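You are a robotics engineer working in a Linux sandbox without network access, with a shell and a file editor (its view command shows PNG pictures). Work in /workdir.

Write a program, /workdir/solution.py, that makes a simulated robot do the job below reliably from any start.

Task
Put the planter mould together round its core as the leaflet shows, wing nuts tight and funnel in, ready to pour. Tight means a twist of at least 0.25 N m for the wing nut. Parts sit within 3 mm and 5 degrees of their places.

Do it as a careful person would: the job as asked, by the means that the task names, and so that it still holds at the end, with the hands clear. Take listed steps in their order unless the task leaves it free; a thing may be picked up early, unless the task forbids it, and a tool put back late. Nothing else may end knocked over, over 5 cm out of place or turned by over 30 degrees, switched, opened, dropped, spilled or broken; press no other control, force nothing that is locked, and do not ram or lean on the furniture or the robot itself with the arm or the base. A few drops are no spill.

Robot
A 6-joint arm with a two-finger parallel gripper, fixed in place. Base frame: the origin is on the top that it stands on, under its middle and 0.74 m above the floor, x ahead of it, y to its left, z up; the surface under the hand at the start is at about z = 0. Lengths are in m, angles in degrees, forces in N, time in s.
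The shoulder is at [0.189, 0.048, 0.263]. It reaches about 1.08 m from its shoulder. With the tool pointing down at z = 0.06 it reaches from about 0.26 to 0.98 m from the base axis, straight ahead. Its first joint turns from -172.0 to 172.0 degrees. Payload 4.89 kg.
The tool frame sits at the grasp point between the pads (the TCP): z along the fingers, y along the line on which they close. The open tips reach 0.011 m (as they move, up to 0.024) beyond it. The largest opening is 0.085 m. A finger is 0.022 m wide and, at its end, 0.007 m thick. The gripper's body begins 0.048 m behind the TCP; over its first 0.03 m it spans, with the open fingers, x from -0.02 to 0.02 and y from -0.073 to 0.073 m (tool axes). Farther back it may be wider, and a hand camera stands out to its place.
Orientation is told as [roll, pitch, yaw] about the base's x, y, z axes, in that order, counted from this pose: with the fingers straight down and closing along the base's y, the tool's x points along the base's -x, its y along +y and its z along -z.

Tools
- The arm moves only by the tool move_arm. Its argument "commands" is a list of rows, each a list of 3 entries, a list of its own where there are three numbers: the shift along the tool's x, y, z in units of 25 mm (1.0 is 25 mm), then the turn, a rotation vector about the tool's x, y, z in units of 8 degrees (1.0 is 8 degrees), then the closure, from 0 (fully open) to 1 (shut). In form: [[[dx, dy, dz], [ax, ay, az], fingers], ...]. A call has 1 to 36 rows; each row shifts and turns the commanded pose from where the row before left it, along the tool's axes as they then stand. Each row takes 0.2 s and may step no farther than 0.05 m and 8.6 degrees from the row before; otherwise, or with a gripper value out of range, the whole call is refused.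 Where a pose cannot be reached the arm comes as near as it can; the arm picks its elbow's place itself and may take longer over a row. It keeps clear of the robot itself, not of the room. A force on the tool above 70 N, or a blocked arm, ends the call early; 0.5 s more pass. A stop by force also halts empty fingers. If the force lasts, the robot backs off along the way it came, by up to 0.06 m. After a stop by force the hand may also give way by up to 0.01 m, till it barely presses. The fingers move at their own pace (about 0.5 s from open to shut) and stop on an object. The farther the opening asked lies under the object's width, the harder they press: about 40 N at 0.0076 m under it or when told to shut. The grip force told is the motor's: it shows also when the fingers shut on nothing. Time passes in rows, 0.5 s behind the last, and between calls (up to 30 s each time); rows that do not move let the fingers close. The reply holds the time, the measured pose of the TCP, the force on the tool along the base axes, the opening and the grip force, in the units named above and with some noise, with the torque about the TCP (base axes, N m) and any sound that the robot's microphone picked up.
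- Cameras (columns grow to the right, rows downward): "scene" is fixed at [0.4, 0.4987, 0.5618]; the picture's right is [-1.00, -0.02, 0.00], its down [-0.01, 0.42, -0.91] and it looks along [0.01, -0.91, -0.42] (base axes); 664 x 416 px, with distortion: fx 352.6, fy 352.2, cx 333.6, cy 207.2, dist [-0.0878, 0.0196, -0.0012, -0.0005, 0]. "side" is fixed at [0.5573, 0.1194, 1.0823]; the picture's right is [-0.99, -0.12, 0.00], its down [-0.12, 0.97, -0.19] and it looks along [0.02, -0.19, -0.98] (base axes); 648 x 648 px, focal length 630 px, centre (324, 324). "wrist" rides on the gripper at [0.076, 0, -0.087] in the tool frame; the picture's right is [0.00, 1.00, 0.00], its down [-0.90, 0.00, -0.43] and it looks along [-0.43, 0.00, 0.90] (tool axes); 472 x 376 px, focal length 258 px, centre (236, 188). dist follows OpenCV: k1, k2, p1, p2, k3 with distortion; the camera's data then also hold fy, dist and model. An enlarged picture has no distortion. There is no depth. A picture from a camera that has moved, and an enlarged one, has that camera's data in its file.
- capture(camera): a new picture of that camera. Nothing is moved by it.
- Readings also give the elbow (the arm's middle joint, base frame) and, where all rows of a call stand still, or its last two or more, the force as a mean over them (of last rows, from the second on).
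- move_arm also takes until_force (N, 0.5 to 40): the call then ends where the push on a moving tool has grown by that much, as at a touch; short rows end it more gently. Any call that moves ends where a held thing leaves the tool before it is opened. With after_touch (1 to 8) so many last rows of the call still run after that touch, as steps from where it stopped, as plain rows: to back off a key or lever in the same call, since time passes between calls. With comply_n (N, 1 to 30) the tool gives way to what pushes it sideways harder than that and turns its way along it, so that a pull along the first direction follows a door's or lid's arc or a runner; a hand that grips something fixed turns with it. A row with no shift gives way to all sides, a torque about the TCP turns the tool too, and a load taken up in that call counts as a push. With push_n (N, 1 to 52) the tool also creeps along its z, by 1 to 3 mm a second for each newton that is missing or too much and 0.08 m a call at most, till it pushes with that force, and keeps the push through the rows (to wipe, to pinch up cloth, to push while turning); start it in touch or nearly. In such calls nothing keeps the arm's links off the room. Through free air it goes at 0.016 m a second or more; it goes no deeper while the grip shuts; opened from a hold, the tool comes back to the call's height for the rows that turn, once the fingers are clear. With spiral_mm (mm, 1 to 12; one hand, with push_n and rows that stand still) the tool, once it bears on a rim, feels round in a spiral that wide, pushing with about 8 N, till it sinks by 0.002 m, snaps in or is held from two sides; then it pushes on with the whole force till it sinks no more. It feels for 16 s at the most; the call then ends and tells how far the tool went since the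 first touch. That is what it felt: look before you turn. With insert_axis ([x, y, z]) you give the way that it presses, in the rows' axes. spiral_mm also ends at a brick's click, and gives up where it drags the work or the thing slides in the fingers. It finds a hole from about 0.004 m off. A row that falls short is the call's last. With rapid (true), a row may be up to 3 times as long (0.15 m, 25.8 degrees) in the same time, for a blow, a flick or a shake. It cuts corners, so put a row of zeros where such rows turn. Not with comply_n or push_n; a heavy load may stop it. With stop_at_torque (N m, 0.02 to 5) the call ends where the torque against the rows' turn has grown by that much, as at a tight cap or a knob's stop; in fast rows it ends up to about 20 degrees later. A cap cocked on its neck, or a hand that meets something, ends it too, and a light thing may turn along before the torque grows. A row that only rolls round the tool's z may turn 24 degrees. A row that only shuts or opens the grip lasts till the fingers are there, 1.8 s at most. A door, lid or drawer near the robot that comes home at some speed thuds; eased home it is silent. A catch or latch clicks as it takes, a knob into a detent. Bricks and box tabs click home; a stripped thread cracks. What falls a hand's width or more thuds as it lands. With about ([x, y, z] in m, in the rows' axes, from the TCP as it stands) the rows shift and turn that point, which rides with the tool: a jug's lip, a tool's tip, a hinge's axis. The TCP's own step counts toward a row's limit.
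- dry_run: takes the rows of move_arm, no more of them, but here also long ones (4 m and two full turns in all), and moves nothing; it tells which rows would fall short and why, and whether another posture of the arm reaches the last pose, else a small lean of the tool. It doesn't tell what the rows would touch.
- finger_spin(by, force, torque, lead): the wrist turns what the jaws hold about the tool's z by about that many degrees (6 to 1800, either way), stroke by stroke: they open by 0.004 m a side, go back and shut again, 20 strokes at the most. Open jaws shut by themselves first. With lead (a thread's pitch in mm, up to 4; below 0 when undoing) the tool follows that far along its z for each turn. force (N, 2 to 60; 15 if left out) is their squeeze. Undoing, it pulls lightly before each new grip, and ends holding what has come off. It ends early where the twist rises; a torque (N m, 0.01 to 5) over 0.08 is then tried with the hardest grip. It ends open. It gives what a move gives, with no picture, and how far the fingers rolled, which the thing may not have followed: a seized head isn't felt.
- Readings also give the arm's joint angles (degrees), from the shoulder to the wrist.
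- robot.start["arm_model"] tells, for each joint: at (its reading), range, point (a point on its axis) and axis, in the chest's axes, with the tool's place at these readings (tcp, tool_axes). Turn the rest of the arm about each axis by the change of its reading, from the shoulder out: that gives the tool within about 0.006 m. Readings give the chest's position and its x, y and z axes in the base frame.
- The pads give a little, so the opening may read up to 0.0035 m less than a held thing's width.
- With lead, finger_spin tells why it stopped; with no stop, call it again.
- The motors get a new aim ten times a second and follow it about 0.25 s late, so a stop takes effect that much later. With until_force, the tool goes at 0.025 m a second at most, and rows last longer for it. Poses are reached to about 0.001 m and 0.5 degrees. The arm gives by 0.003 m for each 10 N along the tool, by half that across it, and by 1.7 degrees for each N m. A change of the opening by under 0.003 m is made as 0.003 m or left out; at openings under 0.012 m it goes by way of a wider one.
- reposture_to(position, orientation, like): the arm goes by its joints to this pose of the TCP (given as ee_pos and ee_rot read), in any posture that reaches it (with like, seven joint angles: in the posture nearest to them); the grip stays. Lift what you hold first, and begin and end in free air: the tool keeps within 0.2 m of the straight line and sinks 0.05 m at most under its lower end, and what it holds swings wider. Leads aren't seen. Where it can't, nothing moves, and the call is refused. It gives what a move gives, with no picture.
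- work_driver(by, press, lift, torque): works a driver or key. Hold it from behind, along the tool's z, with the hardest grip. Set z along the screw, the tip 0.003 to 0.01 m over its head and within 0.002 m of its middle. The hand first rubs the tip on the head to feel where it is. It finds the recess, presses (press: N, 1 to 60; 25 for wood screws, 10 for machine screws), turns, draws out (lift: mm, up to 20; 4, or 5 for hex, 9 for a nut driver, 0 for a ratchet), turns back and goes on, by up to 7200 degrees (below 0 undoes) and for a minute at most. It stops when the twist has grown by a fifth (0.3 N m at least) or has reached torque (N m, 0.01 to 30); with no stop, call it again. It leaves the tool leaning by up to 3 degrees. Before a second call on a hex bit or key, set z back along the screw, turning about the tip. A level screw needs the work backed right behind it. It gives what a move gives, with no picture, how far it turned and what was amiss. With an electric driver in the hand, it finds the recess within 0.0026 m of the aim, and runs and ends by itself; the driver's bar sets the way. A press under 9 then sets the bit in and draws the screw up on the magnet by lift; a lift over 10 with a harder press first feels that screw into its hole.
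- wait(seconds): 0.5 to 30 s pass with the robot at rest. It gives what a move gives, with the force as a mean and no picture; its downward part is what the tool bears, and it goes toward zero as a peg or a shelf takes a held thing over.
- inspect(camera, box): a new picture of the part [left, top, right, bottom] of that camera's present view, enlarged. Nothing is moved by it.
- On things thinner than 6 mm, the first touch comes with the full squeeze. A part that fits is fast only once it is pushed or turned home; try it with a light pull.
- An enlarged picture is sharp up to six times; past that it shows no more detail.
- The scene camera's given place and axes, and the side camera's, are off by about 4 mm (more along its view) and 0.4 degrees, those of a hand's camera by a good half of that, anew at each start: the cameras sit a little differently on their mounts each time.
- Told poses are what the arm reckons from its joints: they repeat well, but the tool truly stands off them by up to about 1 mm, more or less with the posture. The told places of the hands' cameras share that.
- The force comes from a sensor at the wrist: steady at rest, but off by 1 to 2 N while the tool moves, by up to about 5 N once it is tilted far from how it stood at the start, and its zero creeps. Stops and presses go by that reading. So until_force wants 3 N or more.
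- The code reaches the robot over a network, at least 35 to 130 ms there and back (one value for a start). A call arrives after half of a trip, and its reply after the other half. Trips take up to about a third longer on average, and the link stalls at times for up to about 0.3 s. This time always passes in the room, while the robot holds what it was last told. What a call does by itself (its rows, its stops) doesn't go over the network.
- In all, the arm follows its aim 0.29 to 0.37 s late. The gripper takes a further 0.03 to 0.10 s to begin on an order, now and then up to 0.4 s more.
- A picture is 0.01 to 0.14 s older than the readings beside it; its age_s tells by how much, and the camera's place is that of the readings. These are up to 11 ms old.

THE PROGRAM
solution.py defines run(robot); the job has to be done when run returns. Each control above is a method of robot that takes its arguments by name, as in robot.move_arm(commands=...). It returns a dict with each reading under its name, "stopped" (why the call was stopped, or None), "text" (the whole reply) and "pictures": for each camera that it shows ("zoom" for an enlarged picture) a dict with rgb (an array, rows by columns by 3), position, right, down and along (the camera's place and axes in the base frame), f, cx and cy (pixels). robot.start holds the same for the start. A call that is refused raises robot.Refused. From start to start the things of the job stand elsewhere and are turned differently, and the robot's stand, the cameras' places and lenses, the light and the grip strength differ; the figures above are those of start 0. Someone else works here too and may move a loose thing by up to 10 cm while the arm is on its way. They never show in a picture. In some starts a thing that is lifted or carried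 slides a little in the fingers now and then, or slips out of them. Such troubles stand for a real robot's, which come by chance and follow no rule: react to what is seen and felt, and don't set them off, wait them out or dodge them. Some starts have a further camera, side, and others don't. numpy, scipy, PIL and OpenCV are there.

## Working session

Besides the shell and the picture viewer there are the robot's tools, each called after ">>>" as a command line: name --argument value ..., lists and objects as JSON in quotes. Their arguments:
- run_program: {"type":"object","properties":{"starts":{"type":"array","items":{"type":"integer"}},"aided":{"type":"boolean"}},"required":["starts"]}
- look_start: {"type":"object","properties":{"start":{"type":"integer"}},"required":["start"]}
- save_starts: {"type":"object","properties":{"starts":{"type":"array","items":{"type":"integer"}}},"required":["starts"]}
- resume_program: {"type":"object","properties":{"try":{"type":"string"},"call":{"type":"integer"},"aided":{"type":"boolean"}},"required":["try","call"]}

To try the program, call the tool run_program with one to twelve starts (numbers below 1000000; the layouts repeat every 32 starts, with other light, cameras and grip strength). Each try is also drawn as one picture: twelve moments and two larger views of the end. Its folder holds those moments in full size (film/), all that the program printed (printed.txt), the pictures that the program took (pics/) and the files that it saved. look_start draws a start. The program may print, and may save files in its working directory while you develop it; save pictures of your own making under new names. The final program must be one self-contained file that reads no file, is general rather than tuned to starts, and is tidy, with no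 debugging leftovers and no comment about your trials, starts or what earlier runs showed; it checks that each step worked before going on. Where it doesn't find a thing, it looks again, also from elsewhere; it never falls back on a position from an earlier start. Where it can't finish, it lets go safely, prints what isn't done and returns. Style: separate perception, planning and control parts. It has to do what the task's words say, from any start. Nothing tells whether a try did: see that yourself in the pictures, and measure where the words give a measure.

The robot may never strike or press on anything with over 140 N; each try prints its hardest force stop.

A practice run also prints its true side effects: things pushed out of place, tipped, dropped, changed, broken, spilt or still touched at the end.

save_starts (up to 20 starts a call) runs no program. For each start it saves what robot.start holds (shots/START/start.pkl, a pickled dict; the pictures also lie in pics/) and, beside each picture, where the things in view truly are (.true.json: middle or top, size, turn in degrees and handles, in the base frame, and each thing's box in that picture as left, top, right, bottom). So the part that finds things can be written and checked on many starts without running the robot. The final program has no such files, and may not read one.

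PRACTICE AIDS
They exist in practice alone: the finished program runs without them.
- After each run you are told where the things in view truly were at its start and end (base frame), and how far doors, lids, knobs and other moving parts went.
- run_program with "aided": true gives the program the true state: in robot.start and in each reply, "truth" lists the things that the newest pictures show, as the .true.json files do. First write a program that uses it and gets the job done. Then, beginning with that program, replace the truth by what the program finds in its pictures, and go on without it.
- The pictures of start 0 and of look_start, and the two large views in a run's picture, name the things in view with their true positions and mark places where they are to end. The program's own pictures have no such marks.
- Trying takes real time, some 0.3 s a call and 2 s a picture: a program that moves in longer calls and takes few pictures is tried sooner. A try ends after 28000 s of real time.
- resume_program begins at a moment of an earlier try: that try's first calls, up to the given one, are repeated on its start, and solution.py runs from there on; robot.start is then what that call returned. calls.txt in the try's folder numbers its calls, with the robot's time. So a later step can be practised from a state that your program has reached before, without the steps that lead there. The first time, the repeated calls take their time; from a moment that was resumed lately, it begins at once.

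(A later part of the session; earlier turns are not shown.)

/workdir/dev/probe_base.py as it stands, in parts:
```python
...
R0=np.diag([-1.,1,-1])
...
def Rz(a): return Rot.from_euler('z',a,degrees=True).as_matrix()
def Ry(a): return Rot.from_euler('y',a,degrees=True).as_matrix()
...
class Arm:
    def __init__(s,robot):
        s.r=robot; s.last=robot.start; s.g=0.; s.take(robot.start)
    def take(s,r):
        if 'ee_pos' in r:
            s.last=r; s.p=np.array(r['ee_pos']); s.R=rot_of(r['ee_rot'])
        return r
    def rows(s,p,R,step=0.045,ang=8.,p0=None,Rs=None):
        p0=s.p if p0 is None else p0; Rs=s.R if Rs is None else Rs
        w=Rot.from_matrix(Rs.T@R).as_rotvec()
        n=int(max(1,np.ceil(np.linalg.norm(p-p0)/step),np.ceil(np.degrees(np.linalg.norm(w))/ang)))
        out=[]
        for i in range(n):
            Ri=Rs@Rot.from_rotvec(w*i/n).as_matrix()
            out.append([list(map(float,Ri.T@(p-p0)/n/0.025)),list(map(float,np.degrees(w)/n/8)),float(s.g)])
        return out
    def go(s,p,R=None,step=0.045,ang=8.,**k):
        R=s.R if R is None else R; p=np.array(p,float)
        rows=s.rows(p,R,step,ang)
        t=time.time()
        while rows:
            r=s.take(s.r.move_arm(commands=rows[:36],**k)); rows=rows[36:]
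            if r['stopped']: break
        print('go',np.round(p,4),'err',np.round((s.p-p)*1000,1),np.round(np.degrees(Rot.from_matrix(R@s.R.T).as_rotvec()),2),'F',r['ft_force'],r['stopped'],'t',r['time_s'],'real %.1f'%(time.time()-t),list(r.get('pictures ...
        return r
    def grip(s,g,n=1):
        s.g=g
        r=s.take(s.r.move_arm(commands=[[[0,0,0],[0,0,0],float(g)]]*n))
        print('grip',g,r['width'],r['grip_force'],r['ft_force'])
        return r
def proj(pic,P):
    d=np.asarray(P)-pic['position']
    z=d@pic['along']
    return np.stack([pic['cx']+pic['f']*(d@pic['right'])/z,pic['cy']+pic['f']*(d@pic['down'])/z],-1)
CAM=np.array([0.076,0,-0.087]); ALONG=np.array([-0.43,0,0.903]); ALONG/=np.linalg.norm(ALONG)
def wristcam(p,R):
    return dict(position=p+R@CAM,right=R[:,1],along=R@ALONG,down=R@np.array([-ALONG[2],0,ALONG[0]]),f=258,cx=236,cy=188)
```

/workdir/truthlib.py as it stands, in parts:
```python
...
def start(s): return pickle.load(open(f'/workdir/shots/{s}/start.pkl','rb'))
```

>>> run_program --starts '[0]' --aided true

```text
start 0: the program ran to its end; ended at 31 s after 25 calls; force stops 0; side effects: none; picture: runs/005_start0/film.png
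truly, at the start (base frame, m): clamping plate middle [0.614, -0.204, 0.066], turned 82.0 degrees; foot piece middle [0.791, -0.193, 0.017], turned -179.0 degrees; core middle [0.866, -0.092, 0.03], turned -7.0 degrees; side piece middle [0.342, -0.252, 0.033], turned 16.0 degrees; side piece middle [0.211, -0.025, 0.033], turned 162.0 degrees; side piece middle [0.448, -0.378, 0.033], turned 126.0 degrees; side piece middle [0.426, 0.017, 0.033], turned 2.0 degrees; collar middle [0.789, -0.344, 0.017], turned -177.0 degrees; clamp bar middle [0.218, -0.342, 0.007], turned 57.0 degrees; sprue funnel middle [0.911, -0.227, 0.024], turned 151.0 degrees; wing nut middle [0.484, -0.116, 0.008], turned -96.0 degrees; wing nut middle [0.429, -0.289, 0.008], turned -22.0 degrees; leaflet middle [0.554, -0.532, 0.133], turned -178.0 degrees; plaster planter middle [0.13, -0.55, 0.026], turned 180.0 degrees
truly, at the end (base frame, m): clamping plate middle [0.614, -0.204, 0.066], turned 82.0 degrees; foot piece middle [0.791, -0.193, 0.017], turned -179.0 degrees; core middle [0.866, -0.092, 0.03], turned -7.0 degrees; side piece middle [0.342, -0.252, 0.033], turned 16.0 degrees; side piece middle [0.211, -0.025, 0.033], turned 162.0 degrees; side piece middle [0.448, -0.378, 0.033], turned 126.0 degrees; side piece middle [0.426, 0.017, 0.033], turned 2.0 degrees; collar middle [0.789, -0.344, 0.017], turned -177.0 degrees; clamp bar middle [0.218, -0.342, 0.007], turned 57.0 degrees; sprue funnel middle [0.911, -0.227, 0.024], turned 151.0 degrees; wing nut middle [0.484, -0.116, 0.008], turned -96.0 degrees; wing nut middle [0.429, -0.289, 0.008], turned -22.0 degrees
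96, 0.096, 0.034], 'yaw': -177.0, 'tilt': 0, 'foot_top_z': [0.0, 0.034]}, {'name': 'clamp bar', 'centre': [0.218, -0.342, 0.007], 'size': [0.196, 0.034, 0.014], 'yaw': 57.0, 'tilt': 0, 'foot_top_z': [0.0, 0.014]}, {'name': 'sprue funnel', 'centre': [0.911, -0.227, 0.024], 'size': [0.052, 0.052, 0.048], 'yaw': 151.0, 'tilt': 0, 'foot_top_z': [0.0, 0.048]}, {'name': 'wing nut', 'centre': [0.484, -0.116, 0.008], 'size': [0.042, 0.019, 0.023], 'yaw': -96.0, 'tilt': 97, 'foot_top_z': [-0.003, 0.019]}, {'name': 'wing nut', 'centre': [0.429, -0.289, 0.008], 'size': [0.042, 0.019, 0.023], 'yaw': -22.0, 'tilt': 97, 'foot_top_z': [-0.003, 0.019]}], 'pictures': {}}
grip 0.2 0.068 0.0 [-0.4, -0.7, -0.2]
grip 0.4 0.0512 0.1 [-0.2, -0.9, -0.3]
grip 0.6 0.034 0.0 [-0.2, -0.6, -0.1]
grip 0.8 0.0172 0.0 [-0.2, -0.7, -0.2]
grip 0.9 0.0084 0.0 [-0.4, -0.7, -0.3]
grip 1.0 0.0 28.6 [-0.1, -0.5, -0.2]
grip 0.95 0.004 0.0 [-0.3, -0.6, -0.3]
grip 0.5 0.0428 0.0 [-0.4, -0.4, -0.2]
grip 0.52 0.0399 0.0 [-0.2, -0.5, -0.3]
grip 0.55 0.0399 0.1 [-0.3, -0.3, -0.1]
grip 0 0.0853 0.1 [-0.5, -0.7, -0.3]
time_s: 25.1
ee_pos: [0.4499, 0.0498, 0.2496]
ee_rot: [0.2, -0.2, 90.0]
ft_force: [-0.6, -0.9, 0.0]
mean force: [-0.35, -0.57, -0.26]
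torque: [0.11, -0.08, 0.0]
width: 0.0853
grip_force: 0.1
joint angles: [-12.7, -9.9, 0.0, 128.8, 118.7, 89.9, -102.7]
elbow: [-0.0099, 0.0231, 0.682]
chest position: [0.0002, 0.0001, 0.263]
chest axes: [[1.0, 0.0, 0.0], [0.0, 1.0, 0.0], [0.0, 0.0, 1.0]] dict_keys(['stopped', 'text', 'time_s', 'ee_pos', 'ee_rot', 'ft_force', 'mean force', 'torque', 'width', 'grip_force', 'joint angles', 'elbow', 'chest position', 'chest axes', 'truth', 'pictures']) 0.6560971736907959
time_s: 28.0
ee_pos: [0.4498, 0.0498, 0.2495]
ee_rot: [0.2, -0.2, 90.0]
ft_force: [-0.2, -0.6, 0.0]
mean force: [-0.34, -0.58, -0.29]
torque: [0.07, -0.02, 0.0]
width: 0.0
grip_force: 32.3
joint angles: [-12.7, -9.9, 0.0, 128.8, 118.7, 89.9, -102.7]
elbow: [-0.0099, 0.0231, 0.682]
chest position: [0.0002, 0.0001, 0.263]
chest axes: [[1.0, 0.0, 0.0], [0.0, 1.0, 0.0], [0.0, 0.0, 1.0]]
fingers rolled: 0.0
strokes: 0
stopped: the jaws are shut, and hold nothing dict_keys(['stopped', 'text', 'time_s', 'ee_pos', 'ee_rot', 'ft_force', 'mean force', 'torque', 'width', 'grip_force', 'joint angles', 'elbow', 'chest position', 'chest axes', 'fingers rolled', 'strokes', 'truth', 'pictures']) 1.7145500183105469
go [0.45 0.05 0.25] err [-0.3 -0.2 -0.1] [0.3 0.1 0.2] F [-0.4, 0.2, -0.7] None t 31.2 real 1.7 []
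```

```bash
cd /workdir; d=$(ls -d runs/* | tail -1); cat $d/printed.txt; ls $d $d/pics
```

```text
go [ 0.5 -0.1  0.3] err [-0.1  0.6  0. ] [ 0.2 -0.2 -0.1] F [-0.6, -0.8, -0.3] None t 2.2 real 1.2 []
time_s: 2.2
ee_pos: [0.4999, -0.0994, 0.3]
ee_rot: [-0.2, 0.2, 0.1]
ft_force: [-0.6, -0.8, -0.3]
torque: [0.11, -0.1, -0.02]
width: 0.0853
grip_force: 0.2
joint angles: [-29.9, -4.5, 0.0, 116.1, 111.6, 90.3, -30.0]
elbow: [0.0342, 0.0231, 0.687]
joints allow a turn about the tool's z of: [200.0, -140.0]
chest position: [0.0002, 0.0001, 0.263]
chest axes: [[1.0, 0.0001, 0.0], [-0.0001, 1.0, 0.0], [0.0, 0.0, 1.0]]
dict_keys(['stopped', 'text', 'time_s', 'ee_pos', 'ee_rot', 'ft_force', 'torque', 'width', 'grip_force', 'joint angles', 'elbow', "joints allow a turn about the tool's z of", 'chest position', 'chest axes', 'truth', 'pictures'])
go [ 0.5 -0.1  0.3] err [0.1 0.2 0. ] [ 0.1  0.  -0.1] F [-0.8, -0.7, 0.0] None t 3.2 real 0.5 []
go [ 0.5 -0.1  0.3] err [ 0.1 -0.8  0.3] [-0.4 -0.  -0.1] F [-0.3, -0.4, -0.4] None t 4.2 real 0.5 []
go [ 0.5   -0.1    0.301] err [-0.1  0.1 -0.7] [ 0.1 -0.   0.4] F [-0.6, -0.2, 0.1] None t 5.2 real 0.5 []
go [ 0.5  -0.05  0.25] err [0.5 0.2 0.3] [ 0.01  0.4  -0.05] F [-0.5, -1.5, 1.8] None t 7.4 real 1.2 []
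go [ 0.5  -0.05  0.25] err [-0.3  0.3  0.3] [ 0.06 -0.08 -0.1 ] F [-0.1, -1.6, 1.4] None t 8.4 real 0.5 []
taken dict_keys(['stopped', 'text', 'taken', 'truth', 'pictures']) 0.3879714012145996
time_s: 10.6
ee_pos: [0.4499, 0.0498, 0.2498]
ee_rot: [0.2, -0.1, 90.0]
ft_force: [-0.4, -0.5, -0.4]
torque: [0.05, -0.05, -0.01]
width: 0.0853
grip_force: 0.1
joint angles: [-12.7, -9.9, 0.0, 128.8, 118.7, 89.9, -102.8]
elbow: [-0.0099, 0.0231, 0.682]
chest position: [0.0002, 0.0001, 0.263]
chest axes: [[1.0, 0.0, 0.0], [0.0, 1.0, 0.0], [0.0, 0.0, 1.0]] dict_keys(['stopped', 'text', 'time_s', 'ee_pos', 'ee_rot', 'ft_force', 'torque', 'width', 'grip_force', 'joint angles', 'elbow', 'chest position', 'chest axes', 'truth', 'pictures']) 1.1216228008270264
{'stopped': None, 'text': "would fall short: row 2, 3 (row 2: the arm would meet the robot's body; short by 0.583 m and 0.0 degrees; no clear posture reaches the last pose from here)", 'would fall short': "row 2, 3 (row 2: the arm would meet the robot's body; short by 0.583 m and 0.0 degrees; no clear posture reaches the last pose from here)", 'truth': [{'name': 'clamping plate', 'centre': [0.614, -0.204, 0.066], 'size': [0.22, 0.15, 0.133], 'yaw': 82.0, 'tilt': 0, 'foot_top_z': [0.0, 0.133]}, {'name': 'foot piece', 'centre': [0.791, -0.193, 0.017], 'size': [0.1, 0.1, 0.033], 'yaw': -179.0, 'tilt': 0, 'foot_top_z': [0.0, 0.033]}, {'name': 'core', 'centre': [0.866, -0.092, 0.03], 'size': [0.038, 0.038, 0.06], 'yaw': -7.0, 'tilt': 0, 'foot_top_z': [0.0, 0.06]}, {'name': 'side piece', 'centre': [0.342, -0.252, 0.033], 'size': [0.046, 0.046, 0.066], 'yaw': 16.0, 'tilt': 0, 'foot_top_z': [0.0, 0.066]}, {'name': 'side piece', 'centre': [0.211, -0.025, 0.033], 'size': [0.046, 0.046, 0.066], 'yaw': 162.0, 'tilt': 0, 'foot_top_z': [0.0, 0.066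]}, {'name': 'side piece', 'centre': [0.448, -0.378, 0.033], 'size': [0.046, 0.046, 0.066], 'yaw': 126.0, 'tilt': 0, 'foot_top_z': [0.0, 0.066]}, {'name': 'side piece', 'centre': [0.426, 0.017, 0.033], 'size': [0.046, 0.046, 0.066], 'yaw': 2.0, 'tilt': 0, 'foot_top_z': [0.0, 0.066]}, {'name': 'collar', 'centre': [0.789, -0.344, 0.017], 'size': [0.096, 0.096, 0.034], 'yaw': -177.0, 'tilt': 0, 'foot_top_z': [0.0, 0.034]}, {'name': 'clamp bar', 'centre': [0.218, -0.342, 0.007], 'size': [0.196, 0.034, 0.014], 'yaw': 57.0, 'tilt': 0, 'foot_top_z': [0.0, 0.014]}, {'name': 'sprue funnel', 'centre': [0.911, -0.227, 0.024], 'size': [0.052, 0.052, 0.048], 'yaw': 151.0, 'tilt': 0, 'foot_top_z': [0.0, 0.048]}, {'name': 'wing nut', 'centre': [0.484, -0.116, 0.008], 'size': [0.042, 0.019, 0.023], 'yaw': -96.0, 'tilt': 97, 'foot_top_z': [-0.003, 0.019]}, {'name': 'wing nut', 'centre': [0.429, -0.289, 0.008], 'size': [0.042, 0.019, 0.023], 'yaw': -22.0, 'tilt': 97, 'foot_top_z': [-0.003, 0.019]}], 'pictures': {}}
grip 0.2 0.068 0.0 [-0.4, -0.7, -0.2]
grip 0.4 0.0512 0.1 [-0.2, -0.9, -0.3]
grip 0.6 0.034 0.0 [-0.2, -0.6, -0.1]
grip 0.8 0.0172 0.0 [-0.2, -0.7, -0.2]
grip 0.9 0.0084 0.0 [-0.4, -0.7, -0.3]
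grip 1.0 0.0 28.6 [-0.1, -0.5, -0.2]
grip 0.95 0.004 0.0 [-0.3, -0.6, -0.3]
grip 0.5 0.0428 0.0 [-0.4, -0.4, -0.2]
grip 0.52 0.0399 0.0 [-0.2, -0.5, -0.3]
grip 0.55 0.0399 0.1 [-0.3, -0.3, -0.1]
grip 0 0.0853 0.1 [-0.5, -0.7, -0.3]
time_s: 25.1
ee_pos: [0.4499, 0.0498, 0.2496]
ee_rot: [0.2, -0.2, 90.0]
ft_force: [-0.6, -0.9, 0.0]
mean force: [-0.35, -0.57, -0.26]
torque: [0.11, -0.08, 0.0]
width: 0.0853
grip_force: 0.1
joint angles: [-12.7, -9.9, 0.0, 128.8, 118.7, 89.9, -102.7]
elbow: [-0.0099, 0.0231, 0.682]
chest position: [0.0002, 0.0001, 0.263]
chest axes: [[1.0, 0.0, 0.0], [0.0, 1.0, 0.0], [0.0, 0.0, 1.0]] dict_keys(['stopped', 'text', 'time_s', 'ee_pos', 'ee_rot', 'ft_force', 'mean force', 'torque', 'width', 'grip_force', 'joint angles', 'elbow', 'chest position', 'chest axes', 'truth', 'pictures']) 0.6560971736907959
time_s: 28.0
ee_pos: [0.4498, 0.0498, 0.2495]
ee_rot: [0.2, -0.2, 90.0]
ft_force: [-0.2, -0.6, 0.0]
mean force: [-0.34, -0.58, -0.29]
torque: [0.07, -0.02, 0.0]
width: 0.0
grip_force: 32.3
joint angles: [-12.7, -9.9, 0.0, 128.8, 118.7, 89.9, -102.7]
elbow: [-0.0099, 0.0231, 0.682]
chest position: [0.0002, 0.0001, 0.263]
chest axes: [[1.0, 0.0, 0.0], [0.0, 1.0, 0.0], [0.0, 0.0, 1.0]]
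fingers rolled: 0.0
strokes: 0
stopped: the jaws are shut, and hold nothing dict_keys(['stopped', 'text', 'time_s', 'ee_pos', 'ee_rot', 'ft_force', 'mean force', 'torque', 'width', 'grip_force', 'joint angles', 'elbow', 'chest position', 'chest axes', 'fingers rolled', 'strokes', 'truth', 'pictures']) 1.7145500183105469
go [0.45 0.05 0.25] err [-0.3 -0.2 -0.1] [0.3 0.1 0.2] F [-0.4, 0.2, -0.7] None t 31.2 real 1.7 []
runs/005_start0:
calls.txt
film
film.png
h0.png
i0.png
pics
printed.txt
solution.py

runs/005_start0/pics:
000_scene.json
000_scene.png
000_side.json
000_side.png
000_wrist.json
000_wrist.png
008_wrist.json
008_wrist.png
011_zoom.json
011_zoom.png
030_zoom.json
030_zoom.png
```

```bash
cd /workdir; cat dev/probe_base.py > solution.py; cat >> solution.py <<'E'
import sys
def run(robot):
    out=sys.stdout; sys.stdout=open('log.txt','w')
    a=Arm(robot)
    a.go([0.5,0.0,0.3],R0)
    def raw(rows,**k):
        p=a.p.copy();R=a.R.copy()
        r=a.take(robot.move_arm(commands=rows,**k))
        print(np.round(np.sum([x[0] for x in rows],0)*25,2),len(rows),k,'->',np.round(R.T@(a.p-p)*1000,1),r['ee_pos'],r['ee_rot'],r['time_s'])
    Z=[[0,0,0],[0,0,0],0]
    for i in range(3): raw([Z])
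    for i in range(8): raw([[[0.04,0,0],[0,0,0],0]])
    for i in range(8): raw([[[0.008,0,0],[0,0,0],0]])
    for i in range(8): raw([[[0.4*(-1)**i,0,0],[0,0,0],0]])
    for i in range(8): raw([[[0.4*(-1)**i,0,0],[0,0,0],0],Z,Z,Z])
    for i in range(8): raw([[[0,0,0.1],[0,0,0],0]]*4,until_force=5)
    # hand pictures
    for k,yaw in enumerate([0,90,-90,170]):
        a.go([0.45,0.15,0.33],Rz(yaw)@R0)
        if k==2: a.grip(0.7)
        sc=robot.start['pictures']['scene']
        c=proj(sc,a.p+[0,0,0.09])
        r=robot.inspect(camera='scene',box=[int(c[0]-150),int(max(0,c[1]-130)),int(c[0]+150),int(max(0,c[1]-130)+260)])
        pickle.dump((r['pictures']['zoom'],a.p,a.R),open('hand%d.pkl'%k,'wb'))
        Image.fromarray(r['pictures']['zoom']['rgb']).save('h%d.png'%k)
        if k==2: a.go([0.45,0.15,0.33],Rz(40)@R0)
    sys.stdout.close(); sys.stdout=out
E
```

```text
(no output)
```

>>> run_program --starts '[0]'

```text
start 0: the program ran to its end; ended at 77 s after 54 calls; force stops 0; side effects: none; picture: runs/006_start0/film.png
truly, at the start (base frame, m): clamping plate middle [0.614, -0.204, 0.066], turned 82.0 degrees; foot piece middle [0.791, -0.193, 0.017], turned -179.0 degrees; core middle [0.866, -0.092, 0.03], turned -7.0 degrees; side piece middle [0.342, -0.252, 0.033], turned 16.0 degrees; side piece middle [0.211, -0.025, 0.033], turned 162.0 degrees; side piece middle [0.448, -0.378, 0.033], turned 126.0 degrees; side piece middle [0.426, 0.017, 0.033], turned 2.0 degrees; collar middle [0.789, -0.344, 0.017], turned -177.0 degrees; clamp bar middle [0.218, -0.342, 0.007], turned 57.0 degrees; sprue funnel middle [0.911, -0.227, 0.024], turned 151.0 degrees; wing nut middle [0.484, -0.116, 0.008], turned -96.0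 degrees; wing nut middle [0.429, -0.289, 0.008], turned -22.0 degrees; leaflet middle [0.554, -0.532, 0.133], turned -178.0 degrees; plaster planter middle [0.13, -0.55, 0.026], turned 180.0 degrees
truly, at the end (base frame, m): clamping plate middle [0.614, -0.204, 0.066], turned 82.0 degrees; foot piece middle [0.791, -0.193, 0.017], turned -179.0 degrees; core middle [0.866, -0.092, 0.03], turned -7.0 degrees; side piece middle [0.342, -0.252, 0.033], turned 16.0 degrees; side piece middle [0.211, -0.025, 0.033], turned 162.0 degrees; side piece middle [0.448, -0.378, 0.033], turned 126.0 degrees; side piece middle [0.426, 0.017, 0.033], turned 2.0 degrees; collar middle [0.789, -0.344, 0.017], turned -177.0 degrees; clamp bar middle [0.218, -0.342, 0.007], turned 57.0 degrees; sprue funnel middle [0.911, -0.227, 0.024], turned 151.0 degrees; wing nut middle [0.484, -0.116, 0.008], turned -96.0 degrees; wing nut middle [0.429, -0.289, 0.008], turned -22.0 degrees
```

```bash
cd /workdir; d=$(ls -d runs/* | tail -1); cat $d/log.txt; python3 -c "
from PIL import Image
M=Image.new('RGB',(1328,830))
for k in range(4): M.paste(Image.open('$d/h%d.png'%k),((k%2)*664,(k//2)*415))
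M.save('v.png')"
```

```text
go [0.5 0.  0.3] err [0.1 0.2 0. ] [ 0.2 -0.1 -0.1] F [-0.5, 0.0, -0.7] None t 2.6 real 1.2 []
[0 0 0] 1 {} -> [-0.  -0.1  0.1] [0.5001, 0.0001, 0.2999] [-0.1, 0.0, 0.1] 3.6
[0 0 0] 1 {} -> [0. 0. 0.] [0.5001, 0.0001, 0.2999] [-0.1, 0.0, 0.1] 4.6
[0 0 0] 1 {} -> [0. 0. 0.] [0.5001, 0.0001, 0.2999] [-0.1, 0.0, 0.1] 5.6
[1. 0. 0.] 1 {} -> [ 1.1  0.1 -0.3] [0.499, 0.0002, 0.3002] [-0.1, 0.0, 0.1] 6.6
[1. 0. 0.] 1 {} -> [ 1.  -0.2  0.2] [0.498, 0.0, 0.3] [-0.1, 0.0, 0.1] 7.6
[1. 0. 0.] 1 {} -> [ 1.   0.1 -0.2] [0.497, 0.0001, 0.3002] [-0.1, 0.0, 0.1] 8.6
[1. 0. 0.] 1 {} -> [1.2 0.1 0.2] [0.4958, 0.0002, 0.3] [-0.1, 0.0, 0.1] 9.6
[1. 0. 0.] 1 {} -> [ 0.9 -0.2 -0.2] [0.4949, -0.0, 0.3002] [-0.1, 0.0, 0.1] 10.7
[1. 0. 0.] 1 {} -> [1.  0.  0.3] [0.4939, -0.0, 0.2999] [-0.1, 0.0, 0.1] 11.7
[1. 0. 0.] 1 {} -> [ 1.1  0.  -0.3] [0.4928, 0.0, 0.3002] [-0.1, 0.0, 0.1] 12.7
[1. 0. 0.] 1 {} -> [ 0.9 -0.1  0.2] [0.4919, -0.0001, 0.3] [-0.1, 0.0, 0.1] 13.7
[0.2 0.  0. ] 1 {} -> [0. 0. 0.] [0.4919, -0.0001, 0.3] [-0.1, 0.0, 0.1] 14.7
[0.2 0.  0. ] 1 {} -> [0. 0. 0.] [0.4919, -0.0001, 0.3] [-0.1, 0.0, 0.1] 15.7
[0.2 0.  0. ] 1 {} -> [0. 0. 0.] [0.4919, -0.0001, 0.3] [-0.1, 0.0, 0.1] 16.7
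[0.2 0.  0. ] 1 {} -> [0. 0. 0.] [0.4919, -0.0001, 0.3] [-0.1, 0.0, 0.1] 17.7
[0.2 0.  0. ] 1 {} -> [ 0.7  0.1 -0.1] [0.4912, -0.0, 0.3001] [-0.1, 0.0, 0.1] 18.7
[0.2 0.  0. ] 1 {} -> [-0.   0.1 -0. ] [0.4912, 0.0001, 0.3001] [-0.1, 0.0, 0.1] 19.8
[0.2 0.  0. ] 1 {} -> [0. 0. 0.] [0.4912, 0.0001, 0.3001] [-0.1, 0.0, 0.1] 20.8
[0.2 0.  0. ] 1 {} -> [0. 0. 0.] [0.4912, 0.0001, 0.3001] [-0.1, 0.0, 0.1] 21.8
[10.  0.  0.] 1 {} -> [10.5 -0.1  0.5] [0.4807, 0.0, 0.2996] [-0.1, 0.0, 0.1] 22.8
[-10.   0.   0.] 1 {} -> [-9.7 -0.  -0.2] [0.4904, -0.0, 0.2998] [-0.1, 0.1, 0.1] 23.8
[10.  0.  0.] 1 {} -> [ 9.8 -0.3  0.2] [0.4806, -0.0003, 0.2996] [-0.1, 0.0, 0.1] 24.9
[-10.   0.   0.] 1 {} -> [-9.9  0.2 -0.2] [0.4905, -0.0001, 0.2998] [-0.1, 0.1, 0.1] 25.9
[10.  0.  0.] 1 {} -> [10.  -0.4  0.2] [0.4805, -0.0005, 0.2996] [-0.1, 0.0, 0.1] 26.9
[-10.   0.   0.] 1 {} -> [-10.    0.9  -0.2] [0.4905, 0.0004, 0.2998] [-0.1, 0.1, 0.1] 27.9
[10.  0.  0.] 1 {} -> [ 9.7 -0.2  0.2] [0.4808, 0.0002, 0.2996] [-0.1, 0.0, 0.1] 28.9
[-10.   0.   0.] 1 {} -> [-9.4  0.3  0.1] [0.4902, 0.0005, 0.2995] [-0.1, 0.1, 0.1] 29.9
[10.  0.  0.] 4 {} -> [9.2 0.  0. ] [0.481, 0.0005, 0.2995] [-0.1, 0.0, 0.1] 31.5
[-10.   0.   0.] 4 {} -> [-9.6 -0.  -0.3] [0.4906, 0.0005, 0.2998] [-0.1, 0.0, 0.1] 33.1
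[10.  0.  0.] 4 {} -> [10.2 -0.4  0. ] [0.4804, 0.0001, 0.2998] [-0.1, 0.0, 0.1] 34.7
[-10.   0.   0.] 4 {} -> [-10.3   0.3  -0. ] [0.4907, 0.0004, 0.2998] [-0.1, 0.0, 0.1] 36.3
[10.  0.  0.] 4 {} -> [10.  0. -0.] [0.4807, 0.0004, 0.2998] [-0.1, 0.0, 0.1] 37.9
[-10.   0.   0.] 4 {} -> [-9.9 -0.   0. ] [0.4906, 0.0004, 0.2998] [-0.1, 0.0, 0.1] 39.5
[10.  0.  0.] 4 {} -> [9.6 0.  0.1] [0.481, 0.0004, 0.2997] [-0.1, 0.0, 0.1] 41.1
[-10.   0.   0.] 4 {} -> [-9.5  0.1 -0.2] [0.4905, 0.0005, 0.2999] [-0.1, 0.0, 0.1] 42.7
[ 0.  0. 10.] 4 {'until_force': 5} -> [ 0.4 -0.1 10.2] [0.4901, 0.0004, 0.2897] [-0.1, 0.1, 0.1] 44.3
[ 0.  0. 10.] 4 {'until_force': 5} -> [-0.5  0.   9.1] [0.4906, 0.0004, 0.2806] [-0.1, 0.0, 0.1] 46.0
[ 0.  0. 10.] 4 {'until_force': 5} -> [-0.   0.2 10.7] [0.4906, 0.0006, 0.2699] [-0.1, 0.0, 0.1] 47.6
[ 0.  0. 10.] 4 {'until_force': 5} -> [-0.2 -0.2  9.7] [0.4908, 0.0004, 0.2602] [-0.1, 0.0, 0.1] 49.2
[ 0.  0. 10.] 4 {'until_force': 5} -> [0.5 0.3 9.9] [0.4903, 0.0007, 0.2503] [-0.1, 0.0, 0.1] 50.8
[ 0.  0. 10.] 4 {'until_force': 5} -> [-0.4  0.  10.2] [0.4907, 0.0007, 0.2401] [-0.1, 0.0, 0.1] 52.4
[ 0.  0. 10.] 4 {'until_force': 5} -> [-0.1 -0.1  9.9] [0.4908, 0.0006, 0.2302] [-0.1, 0.0, 0.1] 54.0
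[ 0.  0. 10.] 4 {'until_force': 5} -> [ 0.4  0.2 10.2] [0.4904, 0.0008, 0.22] [-0.1, 0.0, 0.1] 55.6
go [0.45 0.15 0.33] err [-0.2 -1.   0.5] [ 0.2  0.  -0.1] F [-0.1, 0.0, -0.7] None t 57.4 real 1.0 []
go [0.45 0.15 0.33] err [ 0.7 -0.2  0.6] [-0.2 -0.3  0.2] F [-0.6, -0.2, 0.1] None t 60.9 real 1.7 []
go [0.45 0.15 0.33] err [ 0.6 -0.1  0.3] [-0.   0.3  0. ] F [-0.5, 0.4, -0.4] None t 66.6 real 2.6 []
grip 0.7 0.0256 0.1 [-0.3, 0.8, -0.5]
go [0.45 0.15 0.33] err [0.6 0.1 0.4] [-0.38 -0.32 -0.1 ] F [-0.4, 0.0, 0.2] None t 72.6 real 2.3 []
go [0.45 0.15 0.33] err [0.5 0.2 0.2] [0.04 0.2  0.2 ] F [-0.8, -0.2, -0.1] None t 76.9 real 2.3 []
```

View /workdir/v.png

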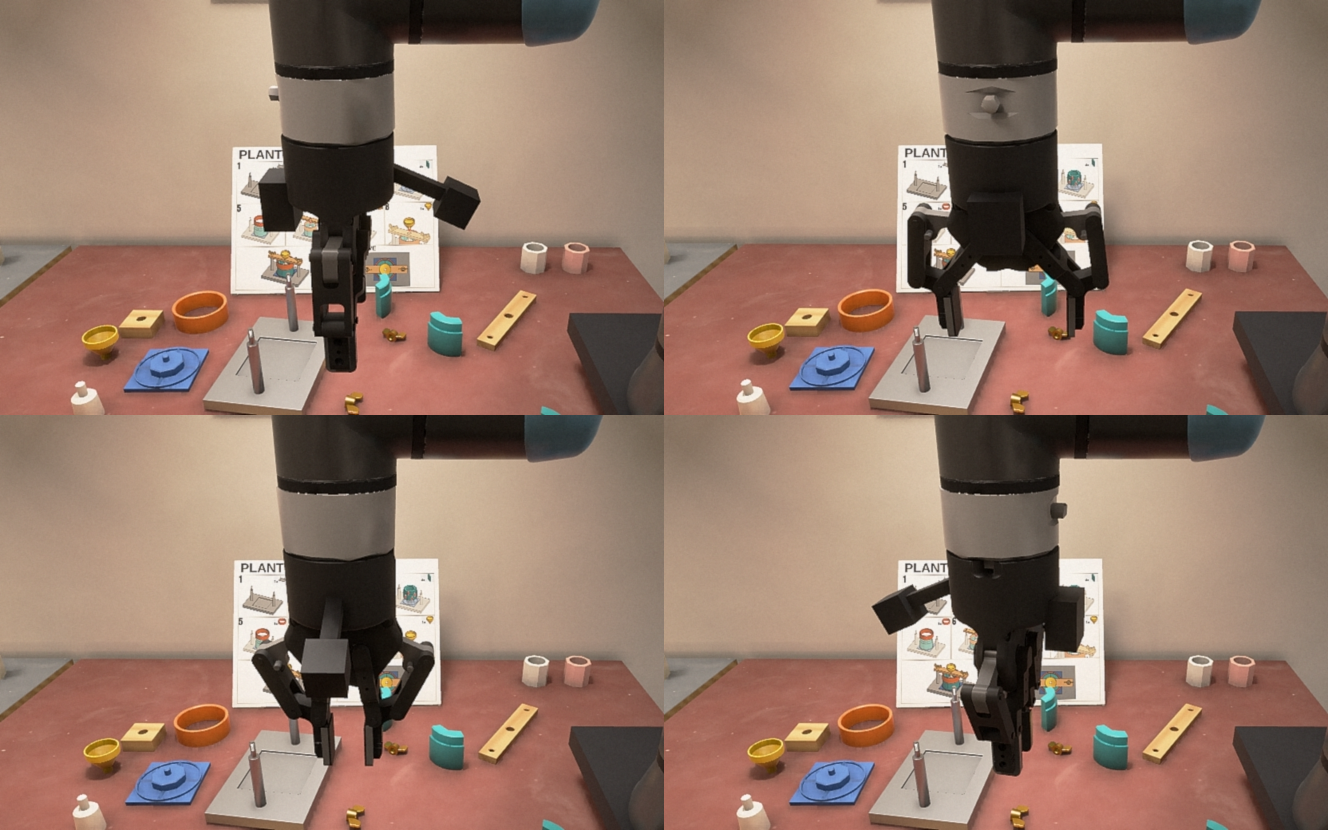

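```bash
cd /workdir; python3 - <<'E'
s=open('dev/probe_base.py').read()
s=s.replace("s.take(robot.start)\n","s.take(robot.start); s.pc=s.p.copy(); s.Rc=s.R.copy()\n")
s=s.replace("p0=s.p if p0 is None else p0; Rs=s.R if Rs is None else Rs","p0=s.pc if p0 is None else p0; Rs=s.Rc if Rs is None else Rs")
s=s.replace("R=s.R if R is None else R; p=np.array(p,float)","R=s.Rc if R is None else R; p=np.array(p,float)")
s=s.replace("        print('go',","        s.pc,s.Rc=p,R\n        if r['stopped'] or np.linalg.norm(s.p-p)>0.006: s.pc,s.Rc=s.p.copy(),s.R.copy()\n        print('go',")
s+='''
def zoom(robot,a,c,rad,name):
    cam=wristcam(a.p,a.R); u=proj(cam,c); d=np.linalg.norm(np.array(c)-cam['position'])
    h=max(31.5,258*rad/d); w=h*472/376
    box=[max(0,u[0]-w),max(0,u[1]-h),min(472,u[0]+w),min(376,u[1]+h)]
    r=robot.inspect(camera='wrist',box=[int(round(x)) for x in box])
    pic=r['pictures']['zoom']; pic=dict(pic,tcp=a.p.copy(),R=a.R.copy(),q=a.last['joint angles'])
    pickle.dump(pic,open(name+'.pkl','wb'))
    return pic
def viewpose(c,yaw,tilt,dist):
    R=Rz(yaw)@R0@Ry(-tilt)
    return np.array(c)-R@ALONG*dist-R@CAM,R
'''
open('dev/probe_base.py','w').write(s)
E
cat dev/probe_base.py > solution.py; cat >> solution.py <<'E'
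import sys
def run(robot):
    out=sys.stdout; sys.stdout=open('log.txt','w')
    a=Arm(robot)
    T={'plate':([0.614,-0.204,0.05],0.13,0.32),'stud':([0.614+0.011,-0.204+0.079,0.11],0.03,0.24),'foot':([0.791,-0.193,0.015],0.072,0.3),'core':([0.866,-0.092,0.03],0.036,0.27),
       'side':([0.426,0.017,0.033],0.045,0.27),'collar':([0.789,-0.344,0.017],0.06,0.3),'funnel':([0.911,-0.227,0.024],0.036,0.27),'nut':([0.484,-0.116,0.008],0.026,0.28),'bar':([0.218,-0.342,0.007],0.1,0.28)}
    V={'plate':[(0,0),(90,0),(-90,-25),(-60,15),(30,25)],'stud':[(0,35),(-90,20),(60,-25)],'foot':[(0,0),(0,35),(-90,0),(-60,30),(90,-25),(60,10)],'core':[(0,0),(0,35),(-90,0),(-40,40),(0,-25)],
       'side':[(0,0),(-90,0),(90,0),(-130,30),(-45,30),(45,30),(120,25),(0,-25)],'collar':[(0,0),(-20,30),(-70,0),(0,-25)],'funnel':[(0,0),(0,35),(-30,40),(-60,0),(0,-25)],'nut':[(0,0),(0,30),(-90,0),(90,0),(-90,25),(135,0),(0,-25)],'bar':[(0,0),(-90,0),(-30,25),(-120,-25)]}
    for n,(c,rad,dist) in T.items():
        for k,(yaw,tilt) in enumerate(V[n]):
            p,R=viewpose(c,yaw,tilt,dist)
            while p[2]<(0.165 if n in('plate','stud','foot','nut') else 0.1):
                dist2=np.linalg.norm(p+R@CAM-c)+0.01; p,R=viewpose(c,yaw,tilt,dist2)
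            a.go([a.pc[0],a.pc[1],max(a.pc[2],0.18)]); a.go([p[0],p[1],max(p[2],0.18)],R); a.go(p,R)
            zoom(robot,a,c,rad,'%s%d'%(n,k))
    sys.stdout.close(); sys.stdout=out
E
python3 - <<'E'
import sys; sys.path.insert(0,'/workdir/dev')
from probe_base import *
p,R=viewpose([0,0,0],0,30,0.3); print(p,R@ALONG,R[:,2])
E
```

```text
[-0.13781117  0.          0.1327358 ] [ 0.82376366  0.         -0.56693336] [ 0.5        0.        -0.8660254]
```

>>> run_program --starts '[0]'

```text
start 0: the program ran to its end; ended at 239 s after 188 calls; force stops 0; side effects: none; picture: runs/007_start0/film.png
truly, at the start (base frame, m): clamping plate middle [0.614, -0.204, 0.066], turned 82.0 degrees; foot piece middle [0.791, -0.193, 0.017], turned -179.0 degrees; core middle [0.866, -0.092, 0.03], turned -7.0 degrees; side piece middle [0.342, -0.252, 0.033], turned 16.0 degrees; side piece middle [0.211, -0.025, 0.033], turned 162.0 degrees; side piece middle [0.448, -0.378, 0.033], turned 126.0 degrees; side piece middle [0.426, 0.017, 0.033], turned 2.0 degrees; collar middle [0.789, -0.344, 0.017], turned -177.0 degrees; clamp bar middle [0.218, -0.342, 0.007], turned 57.0 degrees; sprue funnel middle [0.911, -0.227, 0.024], turned 151.0 degrees; wing nut middle [0.484, -0.116, 0.008], turned -96.0 degrees; wing nut middle [0.429, -0.289, 0.008], turned -22.0 degrees; leaflet middle [0.554, -0.532, 0.133], turned -178.0 degrees; plaster planter middle [0.13, -0.55, 0.026], turned 180.0 degrees
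truly, at the end (base frame, m): clamping plate middle [0.614, -0.204, 0.066], turned 82.0 degrees; foot piece middle [0.791, -0.193, 0.017], turned -179.0 degrees; core middle [0.866, -0.092, 0.03], turned -7.0 degrees; side piece middle [0.342, -0.252, 0.033], turned 16.0 degrees; side piece middle [0.211, -0.025, 0.033], turned 162.0 degrees; side piece middle [0.448, -0.378, 0.033], turned 126.0 degrees; side piece middle [0.426, 0.017, 0.033], turned 2.0 degrees; collar middle [0.789, -0.344, 0.017], turned -177.0 degrees; clamp bar middle [0.218, -0.342, 0.007], turned 57.0 degrees; sprue funnel middle [0.911, -0.227, 0.024], turned 151.0 degrees; wing nut middle [0.484, -0.116, 0.008], turned -96.0 degrees; wing nut middle [0.429, -0.289, 0.008], turned -22.0 degrees; plaster planter middle [0.13, -0.55, 0.026], turned 180.0 degrees; leaflet middle [0.554, -0.532, 0.133], turned -178.0 degrees
```

```bash
cd /workdir; d=$(ls -d runs/* | tail -1); grep -v None $d/log.txt; mkdir -p geo; cp $d/*.pkl geo/; cat > mont.py <<'E'
import sys,pickle,numpy as np
from PIL import Image
def mont(ims,cols,out='/workdir/v.png',scale=1):
    ims=[Image.fromarray(i) if isinstance(i,np.ndarray) else i for i in ims]
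    w=int(max(i.size[0] for i in ims)*scale);h=int(max(i.size[1] for i in ims)*scale)
    M=Image.new('RGB',(w*cols,h*((len(ims)+cols-1)//cols)))
    for k,i in enumerate(ims): M.paste(i.resize((int(i.size[0]*scale),int(i.size[1]*scale)),Image.LANCZOS),((k%cols)*w,(k//cols)*h))
    M.save(out)
if __name__=='__main__':
    ims=[pickle.load(open(f,'rb'))['rgb'] if f.endswith('pkl') else Image.open(f).convert('RGB') for f in sys.argv[3:]]
    mont(ims,int(sys.argv[1]),scale=float(sys.argv[2]))
E
python3 mont.py 4 1 geo/side?.pkl geo/core[0134].pkl
```

```text
(no output)
```

View /workdir/v.png

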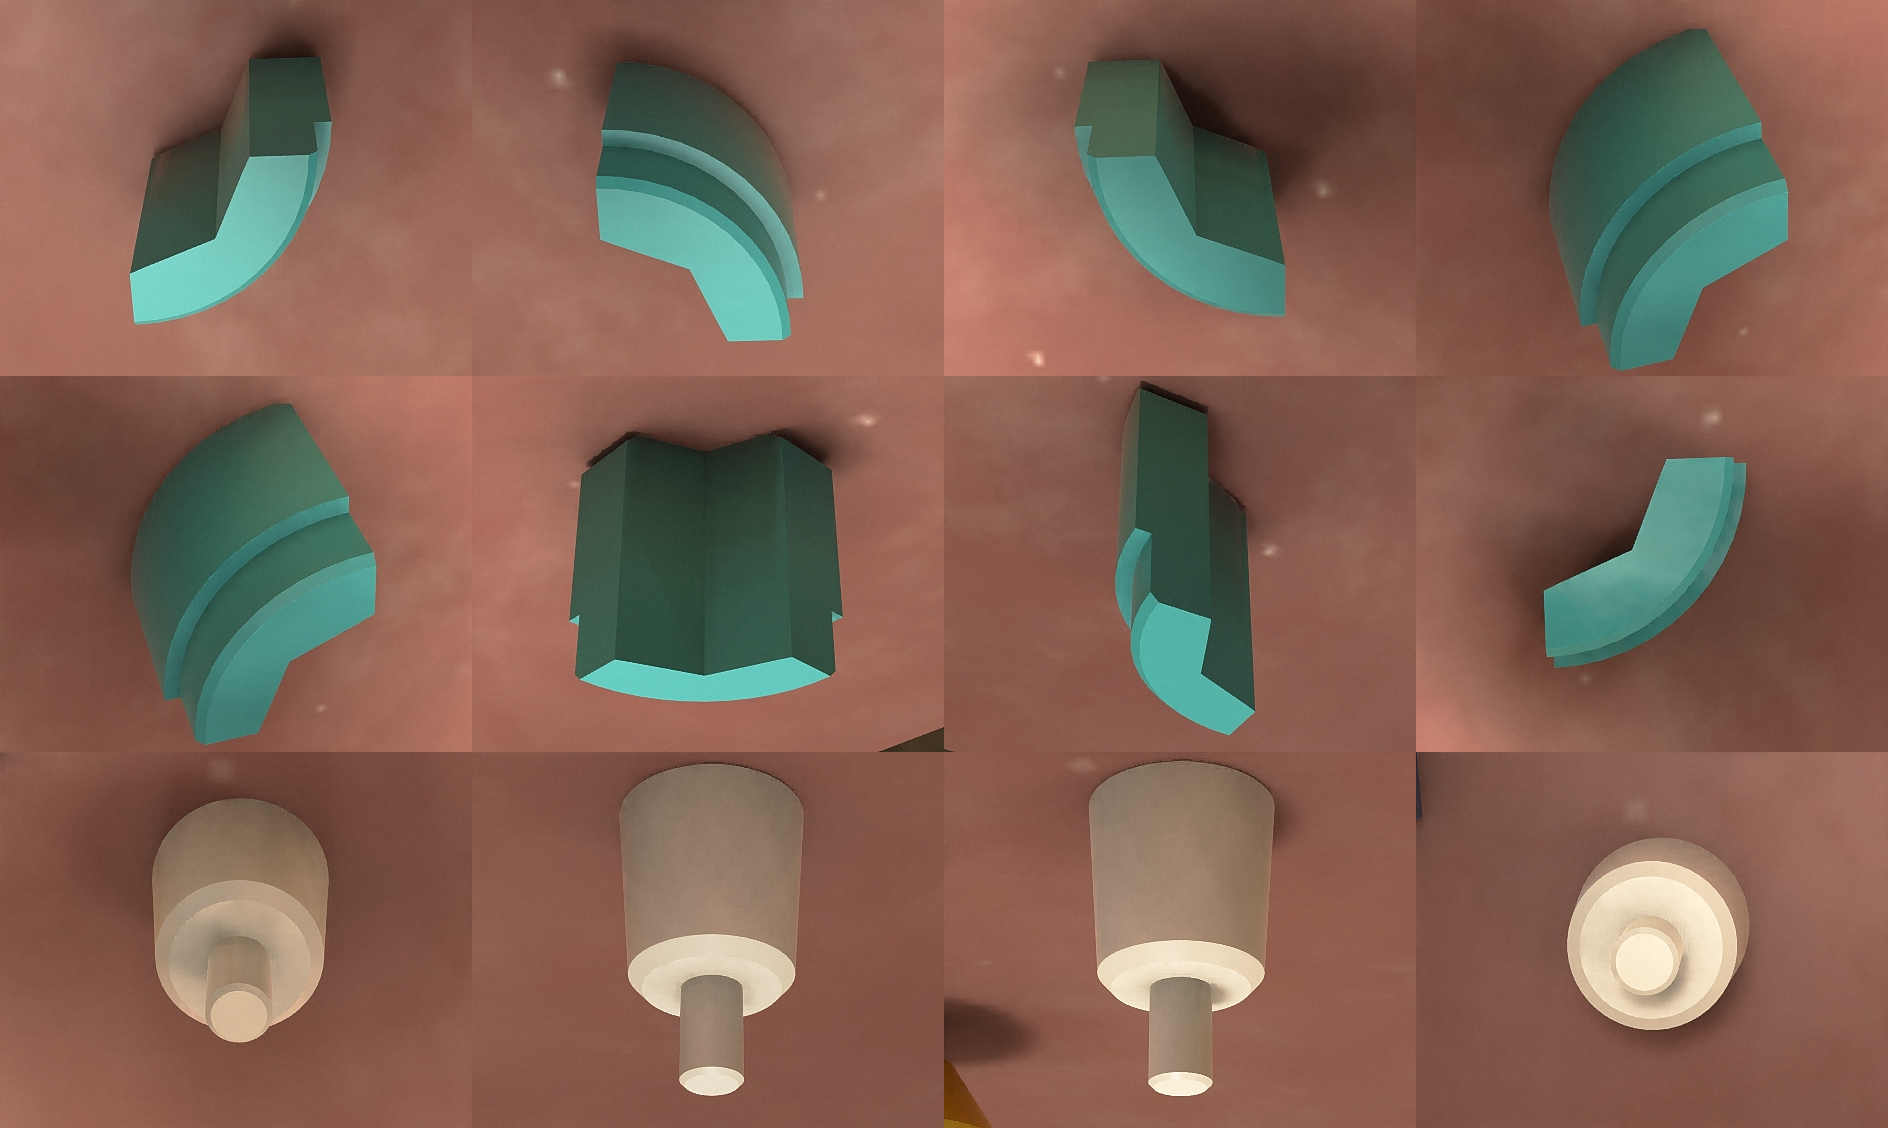

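```bash
cd /workdir; python3 mont.py 4 1 geo/nut[0-6].pkl geo/funnel[024].pkl geo/stud[01].pkl; cp v.png v1.png; python3 mont.py 4 1 geo/foot[014].pkl geo/collar[13].pkl geo/bar[03].pkl geo/plate2.pkl
```

```text
(no output)
```

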